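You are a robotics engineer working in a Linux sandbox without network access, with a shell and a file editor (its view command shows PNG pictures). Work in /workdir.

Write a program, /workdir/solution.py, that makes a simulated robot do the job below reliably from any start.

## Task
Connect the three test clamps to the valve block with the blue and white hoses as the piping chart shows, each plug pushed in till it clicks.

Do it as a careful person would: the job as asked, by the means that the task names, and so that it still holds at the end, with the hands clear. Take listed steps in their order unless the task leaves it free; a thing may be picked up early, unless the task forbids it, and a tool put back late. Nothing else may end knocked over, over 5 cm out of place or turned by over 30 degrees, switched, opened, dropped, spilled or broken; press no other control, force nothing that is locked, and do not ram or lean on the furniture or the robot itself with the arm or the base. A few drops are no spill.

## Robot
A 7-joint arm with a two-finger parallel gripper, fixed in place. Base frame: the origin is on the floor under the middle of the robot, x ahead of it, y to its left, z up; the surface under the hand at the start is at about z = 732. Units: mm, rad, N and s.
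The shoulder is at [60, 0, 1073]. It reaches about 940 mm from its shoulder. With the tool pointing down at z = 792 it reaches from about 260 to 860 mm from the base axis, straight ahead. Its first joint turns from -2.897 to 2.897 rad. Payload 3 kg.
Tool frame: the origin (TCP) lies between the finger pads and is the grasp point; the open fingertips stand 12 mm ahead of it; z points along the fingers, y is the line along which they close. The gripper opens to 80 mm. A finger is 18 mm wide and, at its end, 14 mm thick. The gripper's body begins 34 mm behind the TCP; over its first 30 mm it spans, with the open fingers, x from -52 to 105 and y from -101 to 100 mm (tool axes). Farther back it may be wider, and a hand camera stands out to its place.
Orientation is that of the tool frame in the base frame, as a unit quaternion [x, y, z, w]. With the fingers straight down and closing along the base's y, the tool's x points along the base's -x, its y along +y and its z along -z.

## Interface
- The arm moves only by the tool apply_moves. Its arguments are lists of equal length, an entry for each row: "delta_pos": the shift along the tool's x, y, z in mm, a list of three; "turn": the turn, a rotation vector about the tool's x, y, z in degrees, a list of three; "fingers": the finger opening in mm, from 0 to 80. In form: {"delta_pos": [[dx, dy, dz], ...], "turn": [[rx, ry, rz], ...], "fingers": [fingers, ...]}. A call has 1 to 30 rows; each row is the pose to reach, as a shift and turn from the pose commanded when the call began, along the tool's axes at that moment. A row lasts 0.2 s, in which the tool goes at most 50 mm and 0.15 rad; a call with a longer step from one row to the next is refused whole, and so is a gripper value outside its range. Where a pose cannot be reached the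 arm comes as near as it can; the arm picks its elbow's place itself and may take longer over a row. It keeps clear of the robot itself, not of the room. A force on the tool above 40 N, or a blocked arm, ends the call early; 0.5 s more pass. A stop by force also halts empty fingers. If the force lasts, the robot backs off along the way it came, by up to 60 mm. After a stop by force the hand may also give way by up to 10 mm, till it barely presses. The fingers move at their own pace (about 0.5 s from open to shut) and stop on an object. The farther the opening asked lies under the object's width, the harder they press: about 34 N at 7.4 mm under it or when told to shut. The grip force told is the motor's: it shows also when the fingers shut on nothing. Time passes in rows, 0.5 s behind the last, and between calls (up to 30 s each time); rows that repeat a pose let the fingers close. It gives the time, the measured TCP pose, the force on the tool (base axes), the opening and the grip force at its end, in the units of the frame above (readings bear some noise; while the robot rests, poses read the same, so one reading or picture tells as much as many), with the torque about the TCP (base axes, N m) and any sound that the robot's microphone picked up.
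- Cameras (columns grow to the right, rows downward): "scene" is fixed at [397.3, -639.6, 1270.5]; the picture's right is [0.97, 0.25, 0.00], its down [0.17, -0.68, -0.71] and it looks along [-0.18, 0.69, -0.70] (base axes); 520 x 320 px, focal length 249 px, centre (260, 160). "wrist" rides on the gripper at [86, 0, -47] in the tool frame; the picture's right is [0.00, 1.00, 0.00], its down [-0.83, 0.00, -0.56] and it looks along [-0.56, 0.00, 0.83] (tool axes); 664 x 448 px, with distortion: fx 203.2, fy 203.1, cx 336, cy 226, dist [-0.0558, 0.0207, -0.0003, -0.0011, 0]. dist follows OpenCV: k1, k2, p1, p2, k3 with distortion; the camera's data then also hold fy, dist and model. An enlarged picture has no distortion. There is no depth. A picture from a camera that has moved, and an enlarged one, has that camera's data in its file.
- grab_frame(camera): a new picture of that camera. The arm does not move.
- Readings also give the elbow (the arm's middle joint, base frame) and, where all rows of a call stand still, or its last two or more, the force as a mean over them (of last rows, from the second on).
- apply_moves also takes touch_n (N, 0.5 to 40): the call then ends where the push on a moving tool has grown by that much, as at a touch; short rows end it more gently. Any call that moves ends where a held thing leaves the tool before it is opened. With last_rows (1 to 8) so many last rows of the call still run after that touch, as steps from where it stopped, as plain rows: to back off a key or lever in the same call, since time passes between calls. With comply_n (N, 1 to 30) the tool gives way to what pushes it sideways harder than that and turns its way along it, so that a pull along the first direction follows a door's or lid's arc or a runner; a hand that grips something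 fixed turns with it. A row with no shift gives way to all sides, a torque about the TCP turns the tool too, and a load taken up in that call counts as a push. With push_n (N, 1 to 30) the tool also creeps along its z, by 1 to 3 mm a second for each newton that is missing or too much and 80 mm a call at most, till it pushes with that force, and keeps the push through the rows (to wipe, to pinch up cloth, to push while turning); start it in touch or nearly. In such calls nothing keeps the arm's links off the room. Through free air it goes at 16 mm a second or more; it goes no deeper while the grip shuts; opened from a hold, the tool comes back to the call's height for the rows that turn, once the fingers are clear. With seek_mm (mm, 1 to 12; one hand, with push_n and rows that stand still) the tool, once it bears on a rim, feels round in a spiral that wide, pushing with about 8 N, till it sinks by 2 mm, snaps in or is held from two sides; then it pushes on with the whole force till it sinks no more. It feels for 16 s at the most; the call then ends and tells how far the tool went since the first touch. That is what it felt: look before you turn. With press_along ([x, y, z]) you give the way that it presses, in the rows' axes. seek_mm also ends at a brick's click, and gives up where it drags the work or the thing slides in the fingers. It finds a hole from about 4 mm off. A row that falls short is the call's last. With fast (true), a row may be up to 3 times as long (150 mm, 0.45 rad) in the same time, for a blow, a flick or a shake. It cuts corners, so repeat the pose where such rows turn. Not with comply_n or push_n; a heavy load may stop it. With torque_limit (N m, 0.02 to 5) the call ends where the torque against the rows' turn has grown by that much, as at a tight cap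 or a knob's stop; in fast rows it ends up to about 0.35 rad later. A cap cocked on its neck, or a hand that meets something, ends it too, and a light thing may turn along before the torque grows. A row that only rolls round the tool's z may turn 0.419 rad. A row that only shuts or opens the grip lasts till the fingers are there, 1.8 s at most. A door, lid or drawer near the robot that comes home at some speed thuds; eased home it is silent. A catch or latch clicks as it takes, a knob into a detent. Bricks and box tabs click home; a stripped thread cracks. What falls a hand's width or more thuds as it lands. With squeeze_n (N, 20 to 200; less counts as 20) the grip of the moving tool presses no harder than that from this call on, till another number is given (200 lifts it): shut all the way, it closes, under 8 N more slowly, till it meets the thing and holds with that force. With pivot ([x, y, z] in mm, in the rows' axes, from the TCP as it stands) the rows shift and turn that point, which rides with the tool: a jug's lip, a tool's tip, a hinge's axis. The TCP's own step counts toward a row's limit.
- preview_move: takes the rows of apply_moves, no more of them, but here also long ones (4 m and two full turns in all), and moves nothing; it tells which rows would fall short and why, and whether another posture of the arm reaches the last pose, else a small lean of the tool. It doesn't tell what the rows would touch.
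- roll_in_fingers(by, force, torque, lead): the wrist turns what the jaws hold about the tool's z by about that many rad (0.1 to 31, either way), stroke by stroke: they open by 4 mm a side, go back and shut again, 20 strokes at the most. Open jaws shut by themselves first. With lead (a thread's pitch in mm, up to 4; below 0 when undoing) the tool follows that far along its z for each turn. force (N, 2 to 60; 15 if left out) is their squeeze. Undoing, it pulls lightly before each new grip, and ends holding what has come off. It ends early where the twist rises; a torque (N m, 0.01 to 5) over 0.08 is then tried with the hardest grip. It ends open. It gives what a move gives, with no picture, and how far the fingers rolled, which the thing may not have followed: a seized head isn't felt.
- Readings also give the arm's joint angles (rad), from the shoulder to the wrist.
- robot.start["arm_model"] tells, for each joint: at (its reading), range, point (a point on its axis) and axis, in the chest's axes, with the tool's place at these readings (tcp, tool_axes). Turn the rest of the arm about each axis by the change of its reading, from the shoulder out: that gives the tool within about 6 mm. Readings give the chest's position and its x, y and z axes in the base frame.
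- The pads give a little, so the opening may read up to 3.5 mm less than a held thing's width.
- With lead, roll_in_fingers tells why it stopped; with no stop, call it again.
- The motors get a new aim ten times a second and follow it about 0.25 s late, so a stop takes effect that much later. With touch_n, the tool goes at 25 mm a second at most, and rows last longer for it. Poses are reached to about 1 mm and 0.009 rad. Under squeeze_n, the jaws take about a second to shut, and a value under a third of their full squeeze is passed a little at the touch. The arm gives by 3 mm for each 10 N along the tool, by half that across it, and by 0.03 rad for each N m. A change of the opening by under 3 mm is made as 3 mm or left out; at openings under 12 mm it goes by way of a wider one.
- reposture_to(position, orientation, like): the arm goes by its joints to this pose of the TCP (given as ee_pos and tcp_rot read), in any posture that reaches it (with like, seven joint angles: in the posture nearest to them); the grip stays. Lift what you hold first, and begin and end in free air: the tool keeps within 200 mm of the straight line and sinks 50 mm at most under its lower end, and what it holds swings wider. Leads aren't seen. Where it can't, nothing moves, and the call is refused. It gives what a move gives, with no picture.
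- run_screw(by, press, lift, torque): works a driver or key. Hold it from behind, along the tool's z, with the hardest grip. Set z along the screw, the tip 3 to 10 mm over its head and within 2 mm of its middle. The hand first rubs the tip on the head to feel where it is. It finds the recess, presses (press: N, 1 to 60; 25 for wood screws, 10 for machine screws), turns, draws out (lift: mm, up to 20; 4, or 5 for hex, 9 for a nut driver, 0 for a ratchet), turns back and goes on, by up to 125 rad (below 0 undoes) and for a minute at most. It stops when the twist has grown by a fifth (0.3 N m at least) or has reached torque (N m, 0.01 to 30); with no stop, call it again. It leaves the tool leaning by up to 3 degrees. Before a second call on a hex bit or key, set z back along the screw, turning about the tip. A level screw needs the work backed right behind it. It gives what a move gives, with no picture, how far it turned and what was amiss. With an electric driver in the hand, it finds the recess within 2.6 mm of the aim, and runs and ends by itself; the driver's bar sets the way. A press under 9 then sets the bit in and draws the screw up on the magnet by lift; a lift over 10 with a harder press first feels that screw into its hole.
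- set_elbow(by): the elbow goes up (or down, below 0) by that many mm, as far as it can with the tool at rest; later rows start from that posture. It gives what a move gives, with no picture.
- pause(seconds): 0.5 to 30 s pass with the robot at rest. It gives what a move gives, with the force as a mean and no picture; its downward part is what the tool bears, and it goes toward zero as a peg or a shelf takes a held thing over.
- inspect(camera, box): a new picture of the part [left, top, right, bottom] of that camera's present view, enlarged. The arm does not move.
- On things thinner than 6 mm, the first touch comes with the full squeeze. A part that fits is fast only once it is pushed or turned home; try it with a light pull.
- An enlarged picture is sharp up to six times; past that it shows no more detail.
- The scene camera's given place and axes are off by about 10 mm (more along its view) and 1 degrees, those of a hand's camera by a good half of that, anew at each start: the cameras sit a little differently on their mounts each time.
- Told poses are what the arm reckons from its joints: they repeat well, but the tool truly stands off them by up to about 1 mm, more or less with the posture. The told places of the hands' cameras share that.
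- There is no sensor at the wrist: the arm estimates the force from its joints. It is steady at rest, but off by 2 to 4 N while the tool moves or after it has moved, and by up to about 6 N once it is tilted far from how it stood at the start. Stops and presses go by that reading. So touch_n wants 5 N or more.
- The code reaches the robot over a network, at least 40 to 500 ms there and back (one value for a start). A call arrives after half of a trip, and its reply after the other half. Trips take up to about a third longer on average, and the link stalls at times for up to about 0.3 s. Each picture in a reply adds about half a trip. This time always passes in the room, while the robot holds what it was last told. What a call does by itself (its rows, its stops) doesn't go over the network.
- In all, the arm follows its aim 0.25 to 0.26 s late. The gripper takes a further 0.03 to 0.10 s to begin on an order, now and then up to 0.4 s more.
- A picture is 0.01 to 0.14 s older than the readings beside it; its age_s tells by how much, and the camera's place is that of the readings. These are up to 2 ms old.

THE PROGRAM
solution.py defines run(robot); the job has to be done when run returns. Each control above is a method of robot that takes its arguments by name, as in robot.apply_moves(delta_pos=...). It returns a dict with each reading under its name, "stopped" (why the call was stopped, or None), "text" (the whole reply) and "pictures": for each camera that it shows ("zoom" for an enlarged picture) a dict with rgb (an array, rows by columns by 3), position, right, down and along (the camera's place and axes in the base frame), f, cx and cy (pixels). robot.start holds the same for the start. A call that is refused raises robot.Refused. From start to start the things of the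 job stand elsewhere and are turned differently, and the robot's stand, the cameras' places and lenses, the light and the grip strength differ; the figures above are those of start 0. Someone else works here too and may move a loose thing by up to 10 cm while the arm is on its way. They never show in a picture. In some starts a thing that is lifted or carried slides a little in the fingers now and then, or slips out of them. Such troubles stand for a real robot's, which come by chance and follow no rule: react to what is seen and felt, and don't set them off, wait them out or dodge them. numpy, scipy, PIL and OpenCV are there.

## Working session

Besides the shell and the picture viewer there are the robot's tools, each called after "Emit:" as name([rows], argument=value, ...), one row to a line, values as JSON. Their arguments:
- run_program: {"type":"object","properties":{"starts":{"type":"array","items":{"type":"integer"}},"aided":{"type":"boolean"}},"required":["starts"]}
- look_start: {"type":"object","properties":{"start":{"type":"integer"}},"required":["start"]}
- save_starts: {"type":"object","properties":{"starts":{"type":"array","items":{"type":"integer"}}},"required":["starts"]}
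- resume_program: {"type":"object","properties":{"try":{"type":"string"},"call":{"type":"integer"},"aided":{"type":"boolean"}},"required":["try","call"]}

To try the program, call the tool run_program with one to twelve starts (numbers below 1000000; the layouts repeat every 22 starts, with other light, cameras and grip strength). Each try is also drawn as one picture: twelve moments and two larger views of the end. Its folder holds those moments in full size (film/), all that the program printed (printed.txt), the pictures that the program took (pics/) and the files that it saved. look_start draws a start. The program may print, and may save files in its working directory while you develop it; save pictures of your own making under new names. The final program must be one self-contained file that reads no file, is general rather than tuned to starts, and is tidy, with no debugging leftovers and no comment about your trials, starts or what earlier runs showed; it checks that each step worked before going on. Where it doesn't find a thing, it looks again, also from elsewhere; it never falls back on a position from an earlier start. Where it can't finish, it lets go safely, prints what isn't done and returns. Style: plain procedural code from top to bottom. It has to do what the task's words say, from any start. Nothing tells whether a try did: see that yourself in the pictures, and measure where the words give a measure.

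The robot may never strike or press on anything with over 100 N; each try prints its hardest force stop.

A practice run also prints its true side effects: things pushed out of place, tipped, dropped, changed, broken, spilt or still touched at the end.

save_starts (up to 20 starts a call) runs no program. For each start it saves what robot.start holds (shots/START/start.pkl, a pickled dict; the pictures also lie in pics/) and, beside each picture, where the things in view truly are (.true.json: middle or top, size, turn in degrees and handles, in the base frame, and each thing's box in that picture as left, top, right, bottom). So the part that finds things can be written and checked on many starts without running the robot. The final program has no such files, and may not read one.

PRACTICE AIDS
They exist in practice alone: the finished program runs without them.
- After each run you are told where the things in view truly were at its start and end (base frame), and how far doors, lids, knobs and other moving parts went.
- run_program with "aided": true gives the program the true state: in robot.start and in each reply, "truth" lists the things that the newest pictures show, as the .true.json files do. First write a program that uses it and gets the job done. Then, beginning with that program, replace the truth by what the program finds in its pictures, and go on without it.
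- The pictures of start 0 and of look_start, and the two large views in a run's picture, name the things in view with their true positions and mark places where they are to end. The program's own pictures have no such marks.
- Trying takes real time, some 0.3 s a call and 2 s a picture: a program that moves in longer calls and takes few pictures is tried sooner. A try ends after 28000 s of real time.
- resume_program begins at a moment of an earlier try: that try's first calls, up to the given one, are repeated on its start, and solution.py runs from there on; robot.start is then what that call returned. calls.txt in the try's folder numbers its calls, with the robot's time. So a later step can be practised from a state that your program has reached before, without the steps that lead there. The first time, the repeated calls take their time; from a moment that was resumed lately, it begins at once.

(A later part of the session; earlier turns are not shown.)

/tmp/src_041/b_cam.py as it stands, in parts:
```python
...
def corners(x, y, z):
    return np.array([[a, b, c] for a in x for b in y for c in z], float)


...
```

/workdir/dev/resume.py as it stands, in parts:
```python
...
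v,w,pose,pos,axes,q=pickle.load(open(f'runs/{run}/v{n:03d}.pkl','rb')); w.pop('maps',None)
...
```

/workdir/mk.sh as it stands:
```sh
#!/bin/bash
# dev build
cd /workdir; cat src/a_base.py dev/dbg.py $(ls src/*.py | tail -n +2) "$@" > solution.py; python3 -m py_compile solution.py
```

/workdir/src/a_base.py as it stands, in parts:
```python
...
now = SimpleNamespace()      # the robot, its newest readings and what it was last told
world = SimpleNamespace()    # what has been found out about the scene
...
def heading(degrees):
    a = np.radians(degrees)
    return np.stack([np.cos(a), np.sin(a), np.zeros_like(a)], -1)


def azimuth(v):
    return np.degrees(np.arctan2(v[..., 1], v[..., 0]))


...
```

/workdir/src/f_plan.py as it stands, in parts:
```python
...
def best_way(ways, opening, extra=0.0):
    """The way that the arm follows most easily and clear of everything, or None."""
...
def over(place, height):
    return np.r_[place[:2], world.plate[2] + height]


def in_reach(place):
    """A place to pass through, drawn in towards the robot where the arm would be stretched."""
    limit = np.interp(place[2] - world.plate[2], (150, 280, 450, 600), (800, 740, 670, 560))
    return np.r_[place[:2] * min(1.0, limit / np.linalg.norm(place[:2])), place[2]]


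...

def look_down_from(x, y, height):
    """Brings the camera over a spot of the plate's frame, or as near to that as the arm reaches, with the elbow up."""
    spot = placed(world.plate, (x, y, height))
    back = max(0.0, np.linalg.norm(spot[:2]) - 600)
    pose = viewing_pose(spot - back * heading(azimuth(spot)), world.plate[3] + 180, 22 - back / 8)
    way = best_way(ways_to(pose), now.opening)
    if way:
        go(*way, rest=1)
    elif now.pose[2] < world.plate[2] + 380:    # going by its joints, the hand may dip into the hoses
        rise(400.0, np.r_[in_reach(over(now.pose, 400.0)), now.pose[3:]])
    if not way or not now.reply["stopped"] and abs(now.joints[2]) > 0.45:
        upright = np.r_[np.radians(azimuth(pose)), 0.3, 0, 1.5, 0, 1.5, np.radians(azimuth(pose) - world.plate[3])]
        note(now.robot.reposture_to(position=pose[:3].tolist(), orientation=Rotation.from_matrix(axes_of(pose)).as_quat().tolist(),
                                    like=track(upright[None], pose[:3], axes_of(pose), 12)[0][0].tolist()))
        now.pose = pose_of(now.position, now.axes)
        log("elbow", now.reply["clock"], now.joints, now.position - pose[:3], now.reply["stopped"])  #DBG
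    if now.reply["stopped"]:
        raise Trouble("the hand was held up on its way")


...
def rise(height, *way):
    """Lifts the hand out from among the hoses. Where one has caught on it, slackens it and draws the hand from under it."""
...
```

```bash
cd /workdir; sed -n 300,600p src/g_job.py
```

```text
        maps = survey(world.side, attempt)
        plugs = free_end(maps, colour, anchor)
        if plugs:
            world.loose, world.laid = [plug for plug in maps.plugs if plug is not plugs[0]], {anchor: plugs[0].tip}
            grip = choose_grip(maps, plugs)
            if grip:
                take_plug(*grip)
                return True
        if not (plugs and attempt < 3 and move_aside(maps, plugs, anchor, False)) and attempt > 0:
            break
    world.loose = [plug for plug in maps.plugs if not plugs or plug is not plugs[0]]
    return False


def take_loose_hose(colour):
    """Takes up a hose by a plug, looked for on the line's own side first and if possible from under no other hose."""
    for attempt in range(4):
        for side in (world.side, -world.side):
            maps = survey(side, attempt)
            plugs = [plug for plug in maps.plugs if plug.colour == colour and (plug.covered > 140 or attempt > 1)]
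            grip = choose_grip(maps, plugs)
            if grip:
                world.loose = [plug for plug in world.maps[world.side].plugs if plug is not grip[0] and plug is not grip[0].mate]
                return take_plug(*grip)
            if plugs and move_aside(maps, plugs, None, attempt > 0):
                break
    raise Trouble("no " + colour + " hose was found that can be taken")


def let_go(anchor):
    """Sets down a plug that is still in the fingers, and lifts the open hand clear."""
    note(now.robot.pause(seconds=0.5))
    if now.tip is not None and now.width > 3:
        if now.pose[4] < 30 or now.pose[2] > world.plate[2] + 90:
            rise(200.0)
            pose = clear_spot(now.position, anchor)
            if anchor is None:
                down = laying_out(pose, pose[3])
                way, care = best_way([way + down[1:] + [pose] for way in ways_to(down[0], 360.0)], now.width), {}
            else:
                ways, windings = tethered_ways(anchor, shifted(pose, 40 * UP))
                way, care = best_way([way + [pose] for way in ways], now.width, windings), {"touch_n": 19}
            if way:
                go(*way[:-1], step=25.0, **care)
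        if now.pose[4] > 30 and room_at(over(now.position, 20.0)) > 20:
            go(np.r_[over(now.pose, PLUG_RADIUS + GRIP_ABOVE + 2), now.pose[3:]], step=7.0, touch_n=8)
        world.laid = {anchor: now.position + now.axes @ now.tip}
    now.tip = None
    open_fingers()
    rise(90.0 if room_at(over(now.position, 30.0)) > 60 else 265.0, shifted(now.pose, -25 * now.axes[:, 2]))


# ---------------------------------------------------------------- carrying and plugging in

def best_trail(port, yaw):
    """The heading along which to trail a hose from a port, and a cost for how badly its free plug would then lie.

    The hose leaves the hand on the side away from the camera, and only then bends towards the heading."""
    place = over(placed(world.plate, PORTS[port]), PLUG_RADIUS)
    side, start = side_of(place), place - 70 * heading(yaw)
    angles = world.plate[3] + side * np.arange(55.0, 121.0, 5.0)
    others = np.vstack([np.r_[plug.line, [plug.tip]] for plug in world.loose] + [np.zeros((1, 3))])
    costs = []
    for angle in angles:
        spare = max(0, (place - start) @ heading(angle))
        plugs = [SimpleNamespace(tip=start + (reach + spare) * heading(angle), yaw=angle + side * bend)
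                 for reach in (205, 245) for bend in (0, 30)]
        gaps = [np.linalg.norm(others - back_from_tip(plug, GRIP_BACK), axis=1).min() for plug in plugs]
        rooms = hand_room([grip_pose(plug) for plug in plugs], OPEN)
        x, y, _ = seen_from(world.plate, plugs[-1].tip)
        near_edge = ramp(x, -100, -180) + 2 * ramp(abs(y), 340, 200)
        costs.append(np.mean(ramp(np.array(gaps), 55, 15) + 3 * ramp(rooms, 25, 0)) + near_edge + abs(angle - angles.mean()) / 150
                     + ramp(abs(wrap(yaw + 180 - angle)), 60, 150) * 2 + failures_at(place + 280 * heading(angle)))
    return angles[np.argmin(costs)], 3 * min(costs)


def carry_first(ports):
    """Lifts a hose by the held plug, lays its other end on the table and brings the plug over one of some ports.

    Gives that port, and a pose on the way to it in which no other hose hides the plug."""
    ways, costs, goals = [], [], []
    for port in ports:
        for yaw, cost in roomy_yaws(port):
            trail, trail_cost = best_trail(port, yaw)
            goal = plugging_pose(port, yaw, NOSE)
            # A hose that has to bend round the hand is drawn in less when the hand comes in low.
            low = np.interp(abs(wrap(yaw + 180 - trail)), (50, 80), (200, PORTS[port][2] + 56))
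            laying = [np.r_[in_reach(over(goal[:3] + out * heading(trail), height)), goal[3:]]
                      for out, height in ((290, 420), (290, 320), (140, low + 45), (0, low))]
            places = [in_reach(over(now.pose, 420.0))]
            if side_of(now.position) != side_of(laying[0][:3]):
                places += [in_reach(placed(world.plate, (-30, y * side_of(now.position), 600))) for y in (180, 0, -260)]
            found = [way + laying[1:] + [goal] for way in swings(now.pose, *places, end=laying[0])]
            ways, costs, goals = ways + found, costs + [cost + trail_cost] * len(found), goals + [(port, trail)] * len(found)
    way = best_way(ways, now.width, np.array(costs))
    if not way:
        raise Trouble("there is no way to port " + ports[0])
    port, trail = goals[[other is way for other in ways].index(True)]
    place = placed(world.plate, PORTS[port])
    world.laid, world.trail = {port: place - 70 * heading(way[-1][3]) + 210 * heading(trail)}, place + 280 * heading(trail)
    log("first", way[-1][3] - world.plate[3], "trail", trail - world.plate[3], port)  #DBG
    if not (go(*way[:-4], step=35.0, rest=2) and go(*way[-4:-1], step=25.0)):
        raise Trouble("the plug was held up or lost on its way")
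    return port, way[-3]


def carry_second(port, anchor):
    """Brings the held plug high over a port while its hose hangs from the anchor port. Gives what carry_first gives."""
    ways, costs = [], []
    for yaw, cost in roomy_yaws(port):
        goal = plugging_pose(port, yaw, NOSE)
        found, windings = tethered_ways(anchor, np.r_[over(goal, 235.0), goal[3:]])
        ways, costs = ways + [way + [goal] for way in found], np.r_[costs, cost + windings]
    way = best_way(ways, now.width, costs)
    if not way:
        raise Trouble("there is no way to port " + port)
    log("second", way[-1][3] - world.plate[3], "extra %.1f" % costs[[w is way for w in ways].index(True)])  #DBG
    if not go(*way[:-1], step=30.0, touch_n=19):
        raise Trouble("the plug was held up or lost on its way")
    return port, shifted(way[-2], 55 * UP)


def depth_in(port):
    return (placed(world.plate, PORTS[port]) - now.position - now.axes @ now.tip)[2]


def feel_for_hole(reach):
    reply = note(now.robot.apply_moves(delta_pos=[[0, 0, 0]] * 2, turn=[[0, 0, 0]] * 2, fingers=[0.0] * 2,
                                       push_n=12, press_along=(-UP @ now.axes).tolist(), seek_mm=reach))
    log("seek", reply["clock"], now.position - now.pose[:3], now.force, reply["text"].replace("\n", " | ").split("z of")[-1][:330])  #DBG
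    now.pose = pose_of(now.position, now.axes)


def tilt_to_spare(port, yaw):
    """By how many degrees the hand may sink backwards while the plug goes in."""
    tilts = np.arange(0, 12.5, 0.5)
    room = hand_room([plugging_pose(port, yaw, NOSE + 2, now.lean - tilt) for tilt in tilts], 15.0)
    return 0.5 * np.count_nonzero(np.minimum.accumulate(room)[1:] > 1)


def way_down(port, yaw, back):
    """Poses that lower the held plug some way behind a port and then bring it forward, under hoses that arch over it."""
    hover = plugging_pose(port, yaw, -6.0)
    for above in (8, 20, 35, 50, 70):
        low = shifted(hover, back * heading(yaw) + above * UP)
        way = [np.r_[low[:2], max(now.pose[2], low[2]), low[3:]], low, hover]
        if hand_room(steps_along(way, 10.0), 15.0).min() > 1:
            break
    return way


def wipe(port, yaw, across):
    """Draws the held plug's tip to and fro just over a port, which pushes off a hose that has sunk onto it."""
    middle = plugging_pose(port, yaw, -2.5)
    outward = np.sign(PORTS[port][0]) * heading(world.plate[3] + across)
    ends = [shifted(middle, reach * outward) for reach in (20, -22)]
    go(middle, step=4.0, touch_n=7)
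    for end in ends:
        if hand_room([end], 15.0)[0] > 1:
            go(end, step=6.0, touch_n=7)
    return go(plugging_pose(port, yaw, -6.0), step=10.0, rest=2)


def push_home(port, yaw, free):
    """Pushes the plug on till it clicks, rocking it and easing it sideways to where nothing binds it."""
    offset, aim = (now.position - plugging_pose(port, yaw, 0.0)[:3]) * (1, 1, 0), 15.5
    lowest = now.lean - tilt_to_spare(port, yaw)
    for rock in (0, 0, 4, 4, 7):
        for angle in (0, rock, max(-rock, lowest), 0) if rock else (0,):
            if not go(shifted(plugging_pose(port, yaw, aim, angle), offset), step=4.0, turn=2.0, rest=2 * (angle == 0)):
                return
            if clicked():
                log("depth %.1f" % depth_in(port), (now.force - free).round(), "at rock", angle, now.heard)  #DBG
                go(shifted(plugging_pose(port, yaw, depth_in(port) + 5.0, angle), offset))
                return
        push = now.force - free
        log("depth %.1f" % depth_in(port), push.round(), "rock", rock, "torque", np.array(now.reply["ft_torque"]) @ heading(yaw + 90))  #DBG
        if depth_in(port) > 13.5:
            return
        offset[:2] += np.clip(push[:2] / 3.5, -2, 2)
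        aim += np.clip((25 - push[2]) / 2.5, -1.5, 3.0)


def clicked():
    return "snap" in now.heard or "click" in now.heard


def plug_in(port, aloft):
    yaw = now.pose[3]
    world.shunned.append(approach_mark(port, yaw))
    for back, reach, across in ((0.0, 3.5, None), (55.0, 5.0, 0), (85.0, 6.0, 90)):
        if not plug_sits_well(True):
            pose = now.pose
            if not (go(aloft, step=10.0, touch_n=15) and plug_sits_well(True) and go(pose, step=25.0)):
                raise Trouble("the plug does not sit well in the fingers")
        if now.lean > tilt_to_spare(port, yaw) + 3:
            raise Trouble("the plug has shifted in the fingers")
        now.lean, now.heard = min(now.lean, tilt_to_spare(port, yaw)), ""
        if not (go(*way_down(port, yaw, back), step=20.0, rest=2) and (across is None or wipe(port, yaw, across))):
            raise Trouble("the plug was held up or lost over port " + port)
        free = now.force
        go(plugging_pose(port, yaw, 8.0), step=4.0, touch_n=7)
        if depth_in(port) < -1.5:    # other hoses bear up the hand
            free = now.force
            go(plugging_pose(port, yaw, 8.0), step=4.0, touch_n=8)
        log("depth %.1f" % depth_in(port))  #DBG
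        if -5.0 < depth_in(port) < 2.5:
            feel_for_hole(reach)
            log("depth %.1f" % depth_in(port), "moved", (now.position - plugging_pose(port, yaw, 7.0)[:3]) @ np.c_[heading(yaw), heading(yaw + 90)])  #DBG
        if 2.5 <= depth_in(port) < 12.0:
            push_home(port, yaw, free)
        go(np.r_[now.position, now.pose[3:]])
        if clicked():
            break
        if now.width < 8:
            raise Trouble("the plug slipped out over port " + port)
        rise(150.0)
    else:
        raise Trouble("the plug did not click into port " + port)
    world.plugged.add(port)
    now.tip = None
    open_fingers()
    rise(265.0, shifted(now.pose, -75 * now.axes[:, 2]))


# ---------------------------------------------------------------- the job

def fit_next_plug(valve, clamp, colour):
    """Fits one plug of a line's hose: an outer one first, as its hose then reaches out to bare table."""
    outer, inner = sorted((valve, clamp), key=lambda port: -abs(PORTS[port][1]))
    anchor = next((port for port in (outer, inner) if port in world.plugged), None)
    world.side = int(np.sign(PORTS[outer][1]))
    log("=====", outer, inner, colour, anchor)  #DBG
    try:
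        if anchor is None:
            take_loose_hose(colour)
        elif not take_free_end(colour, anchor):
            world.shunned.append(world.trail)
            unplug(anchor)
            anchor = None
        if anchor is None:
            plug_in(*carry_first([outer, inner] if PORTS[inner][1] / PORTS[outer][1] > 0.5 else [outer]))
        else:
            plug_in(*carry_second(inner if anchor == outer else outer, anchor))
            world.shunned = []
    except (Trouble, now.robot.Refused) as trouble:
        print(f"{valve} to {clamp}: {trouble}; trying again")
        log("TROUBLE", trouble)  #DBG
        let_go(anchor if anchor in world.plugged else None)


def check_ports():
    """Looks at the ports from above and strikes off those whose plug has come out."""
    now.popped = False
    for x, y in ((0, 90), (-40, 0), (0, -90)):
        look_down_from(x, y, 400)
        view = take_picture(placed(world.plate, corners((-100, 100), (-170, 170), (55,))))
        for port in [port for port in world.plugged if shows_hole(view, port)]:
            world.plugged.remove(port)
            world.laid = {}
    log("check", sorted(set(PORTS) - world.plugged))  #DBG


def lines_left():
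    """The lines that are not connected, those that are half done first."""
    lines = [line for line in world.lines if not set(line[:2]) <= world.plugged]
    return sorted(lines, key=lambda line: world.plugged.isdisjoint(line[:2]))


def run(robot):
    begin(robot)
    try:
        find_plate()
        world.lines = read_chart()
    except (Trouble, robot.Refused) as trouble:
        print("No hose is connected:", trouble)
        return
    for _ in range(48):
        try:
            if lines_left():
                fit_next_plug(*lines_left()[0])
            if now.popped or not lines_left():
                check_ports()
            if not lines_left():
                print("All six hoses are connected.")
                return
        except (Trouble, robot.Refused) as trouble:
            print(trouble)
            log("TROUBLE2", trouble)  #DBG
    set_fingers(WIDE)
    go(np.r_[over(now.pose, 300.0), now.pose[3:]], step=10.0, touch_n=15)
    print("Not connected:", ", ".join(f"{valve} to {clamp}" for valve, clamp, _ in lines_left()) or "none, but the last check failed")
```

```bash
cd /workdir; python3 - <<'E'
p='src/f_plan.py'; s=open(p).read()
old='''    elif now.pose[2] < world.plate[2] + 380:    # going by its joints, the hand may dip into the hoses
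        rise(400.0, np.r_[in_reach(over(now.pose, 400.0)), now.pose[3:]])
'''
new='''    elif now.pose[2] < world.plate[2] + 380:    # going by its joints, the hand may dip into the hoses
        climb(400.0)
'''
assert old in s
s=s.replace(old,new)
old='''def look_down_from(x, y, height):'''
new='''def climb(height):
    """Lifts the hand to a height if the arm can follow, outwards and tipped back where its wrist needs that."""
    outward = heading(azimuth(now.pose))
    way = best_way([[np.r_[in_reach(over(now.pose[:3] + out * outward, height)), now.pose[3], now.pose[4] - tip, 0]]
                    for out, tip, _ in corners((0, 60, 120), (0, 15, 30, 45), (0,))], now.opening)
    if way:
        rise(height, *way)


def look_down_from(x, y, height):'''
s=s.replace(old,new)
open(p,'w').write(s)
E
grep -n "no way" -B3 -A3 runs/041_start336/log.txt | head -40
python3 dev/resume.py 041_start336 44 'now.pose = pose_of(now.position, now.axes); now.tip=None; now.opening=OPEN; world.plugged.add("X IN"); world.laid={"X IN":world.laid}; world.side=1; print(now.position, now.joints); survey(1,0); print(now.position, now.joints)'; sed -n 180,190p runs/041_start336/calls.txt | cut -c1-200
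```

```text
309-send 3 t 318.1 to [ 384.3  183.9  812.2 -114.8  -43.     0. ] err [0.1 0.1 0.1] F [-0.35  0.16  1.59] w 29.4 q [ 0.28  0.14  0.14  2.77  2.21  0.57 -2.87]  
310-send 21 t 328.5 to [ 362.85  137.41  985.52 -114.8   -43.      0.  ] err [ 0.05 -1.31  0.78] F [-0.4 -0.5  1.1] w 29.4 q [ 1.51 -1.04 -1.05  2.76  2.2  -0.51 -3.09]  
311-===== X OUT 2A blue X OUT
312:no way miss 2.561269428239051 []
313-elbow 334.5 [ 0.52  0.3  -0.    1.49  0.19  1.69  0.5 ] [-0.03  0.3   0.41] None
314-picture 33
315-  plug blue [-32.11 402.09   8.  ] yaw 66 score 2.9 len 370 False inf
--
427-send 3 t 455.9 to [ 384.1   136.5   810.2  -114.8   -42.14    0.  ] err [-1.  -0.4  0. ] F [-0.61  1.31  3.04] w 29.4 q [ 0.68  0.12 -0.38  2.82  2.06  0.65 -2.83]  
428-send 21 t 466.8 to [ 363.04   90.93  985.52 -114.8   -42.14    0.  ] err [-1.04 -0.03 -0.82] F [-1.8  0.   0.5] w 29.4 q [-1.76  1.07  2.02  2.72  2.36 -0.57 -3.41]  
429-===== X IN 2B white X IN
430:no way miss 2.5950364636732184 []
431-elbow 470.3 [-0.75  0.73  1.08  2.16  1.31  0.55 -1.67] [  66.27  -55.5  -200.89] the force on the tool passed its limit at 62 N (the readings are from after the stop); the commanded pose is now the measured one
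432-picture 45
433-doubts []
--
552-  rate [ -8.94 341.95   8.  ] 14 room 9.7 clutter 0.00 1
553-  rate [ -8.94 341.95   8.  ] -28 room 21.7 clutter 0.00 1
554-  rate [ -8.94 341.95   8.  ] 28 room 1.9 clutter 0.00 1
555:no way miss 0.10121701256124213 []
556-way 21 of 24 cost 15.7 step 0.22 margin 0.00 ends [ 0.24  0.65  0.47  2.33 -2.86  0.64 -0.45]
557-send 30 t 617.8 to [404.93 348.7  873.12 359.11  47.     0.  ] err [-0.43  0.1   0.18] F [-1.3 -1.9  1.2] w 35.0 q [ 0.36  0.19  0.54  2.51 -1.77  0.71 -0.68]  
558-send 7 t 619.8 to [404.93 348.7  791.82 398.    47.     0.  ] err [-0.53 -0.1   0.48] F [-2.2 -0.4  1.5] w 35.0 q [ 0.19  0.45  0.54  2.45 -2.82  0.56 -0.43]  
--
1074-  rate [ 57.98 290.56   8.  ] -28 room -15.7 clutter 0.00 0
1075-  rate [ 57.98 290.56   8.  ] 28 room -7.8 clutter 0.00 0
1076-spot [ 40.  390.   16.3] 0.08638726758035578
1077:no way miss 0.2107691987286097 []
1078-way 0 of 24 cost 3.3 step 0.16 margin 0.84 ends [ 0.79  0.71  0.    1.92 -0.    0.52  0.07]
1079-aside [ 66.15 259.62  16.  ] 284.7999194624471 0.05 to [ 40. 390.  20.] False
1080-send 23 t 1361.5 to [520.2  309.83 761.52 -75.     0.     0.  ] err [-0.1  -0.73 -0.82] F [-0.9  0.3 -0.4] w 38.8 q [ 0.39  0.59  0.18  2.16 -0.26  0.41 -1.06]  
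--
1094-  rate [121.86 275.41   8.  ] -28 room -20.6 clutter 0.00 0
1095-  rate [121.86 275.41   8.  ] 28 room -4.7 clutter 0.00 0
1096-spot [ 40.  390.   16.3] 0.08638726758035578
1097:no way miss 0.13943056226753162 []
1098-way 0 of 24 cost 4.6 step 0.20 margin 0.57 ends [ 0.61  0.72  0.18  1.91 -0.23  0.53  0.22]
1099-aside [119.51 243.5   16.  ] 265.7999194624468 0.05 to [ 40. 390.  20.] True
1100-send 18 t 1381.9 to [573.62 293.89 761.52 266.     0.     0.  ] err [-0.62 -1.39 -0.62] F [-1.  -0.1 -0.3] w 38.5 q [ 0.48  0.65  0.03  2.02 -0.05  0.47 -0.94]  
--
177 446.0 s inspect

180 451.7 s apply_moves
181 452.9 s apply_moves
182 453.7 s apply_moves
183 454.5 s apply_moves
184 455.9 s apply_moves
185 466.8 s apply_moves
186 470.3 s reposture_to
187 470.4 s inspect
188 472.1 s apply_moves
189 473.1 s pause
190 474.3 s apply_moves
```

Emit:
resume_program(try="041_start336", call=185)

```text
start 336: the program ran to its end; ended at 482 s after 4 calls; force stops 0; side effects: none; picture: runs/046_start336/film.png
truly, at the start (base frame, mm): blue test hose middle [334.0, 274.0, 724.0]; blue hose plug middle [440.0, 313.0, 728.0], turned -170.0 degrees; blue hose plug middle [447.0, 272.0, 728.0], turned -170.0 degrees; blue test hose middle [514.0, 439.0, 724.0]; blue hose plug middle [621.0, 477.0, 728.0], turned -171.0 degrees; blue hose plug middle [628.0, 436.0, 728.0], turned -171.0 degrees; blue test hose middle [472.0, -237.0, 726.0]; blue hose plug middle [584.0, -246.0, 728.0], turned 163.0 degrees; blue hose plug middle [574.0, -287.0, 728.0], turned 166.0 degrees; white test hose middle [545.0, 361.0, 724.0]; white hose plug middle [659.0, 355.0, 728.0], turned 166.0 degrees; white hose plug middle [649.0, 314.0, 728.0], turned 166.0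 degrees; white test hose middle [450.0, -174.0, 729.0]; white hose plug middle [562.0, -153.0, 728.0], turned 162.0 degrees; white hose plug middle [542.0, -190.0, 728.0], turned 147.0 degrees; white test hose middle [445.0, -412.0, 724.0]
truly, at the end (base frame, mm): blue test hose middle [463.0, 156.0, 883.0]; blue hose plug middle [388.0, 192.0, 794.0], turned 55.0 degrees; blue hose plug middle [522.0, 74.0, 783.0], turned 180.0 degrees; blue test hose middle [478.0, 78.0, 822.0]; blue hose plug middle [388.0, 74.0, 794.0], turned -60.0 degrees; blue hose plug middle [522.0, 174.0, 783.0], turned -46.0 degrees; blue test hose middle [472.0, -237.0, 726.0]; blue hose plug middle [584.0, -246.0, 728.0], turned 163.0 degrees; blue hose plug middle [574.0, -287.0, 728.0], turned 166.0 degrees; white test hose middle [442.0, 74.0, 884.0]; white hose plug middle [522.0, 126.0, 783.0], turned -102.0 degrees; white hose plug middle [388.0, 26.0, 794.0], turned -41.0 degrees; white test hose middle [450.0, -174.0, 729.0]; white hose plug middle [562.0, -153.0, 728.0], turned 162.0 degrees; white hose plug middle [542.0, -190.0, 728.0], turned 147.0 degrees; white test hose middle [357.0, 254.0, 781.0]
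[361.9  91.  984.9] [-1.76  1.07  2.02  2.72  2.36 -0.57 -3.41]
[ 546.1  320.5 1125.2] [0.49 0.3  0.03 1.49 0.18 1.68 0.5 ]
```

```bash
cd /workdir; cat runs/046_start336/log.txt | cut -c1-250; ./mk.sh; cat dev/dbg.py
```

```text
no way miss 2.6020589115130033 []
way 10 of 12 cost 21.5 step 0.08 margin 0.00 ends [-1.51  1.42  2.01  2.36  2.4  -0.54 -3.56]
send 20 t 476.0 to [ 478.28  120.26 1120.52 -114.83  -72.1     0.  ] err [-0.08 -0.26  0.88] F [-1.6 -0.1  1.2] w 29.4 q [-1.49  1.45  2.02  2.36  2.33 -0.57 -3.5 ]  
elbow 482.2 [0.49 0.3  0.03 1.49 0.18 1.68 0.5 ] [-0.08 -0.05  0.06] None
picture 1
  plug white [ -1.74 347.46   8.  ] yaw 55 score 2.9 len 380 False inf
import pickle, builtins, time, copy
np.set_printoptions(precision=2, suppress=True, linewidth=250)
_log = open('log.txt', 'w') if globals().get('OFFLINE') is None else None
_n = [0]
def log(*a):
    if _log: builtins.print(*a, file=_log, flush=True)
    elif globals().get('VERBOSE'): builtins.print(*a)
def keep(view):
    _n[0] += 1
    if _log:
        pickle.dump((vars(view), {k: v for k, v in vars(world).items() if k not in ('lens','maps')}, now.pose, now.position, now.axes, now.joints), open('v%03d.pkl' % _n[0], 'wb'))
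        pickle.dump((now.tip, now.opening), open('n%03d.pkl' % _n[0], 'wb'))
        log('picture', _n[0])
    return view
```

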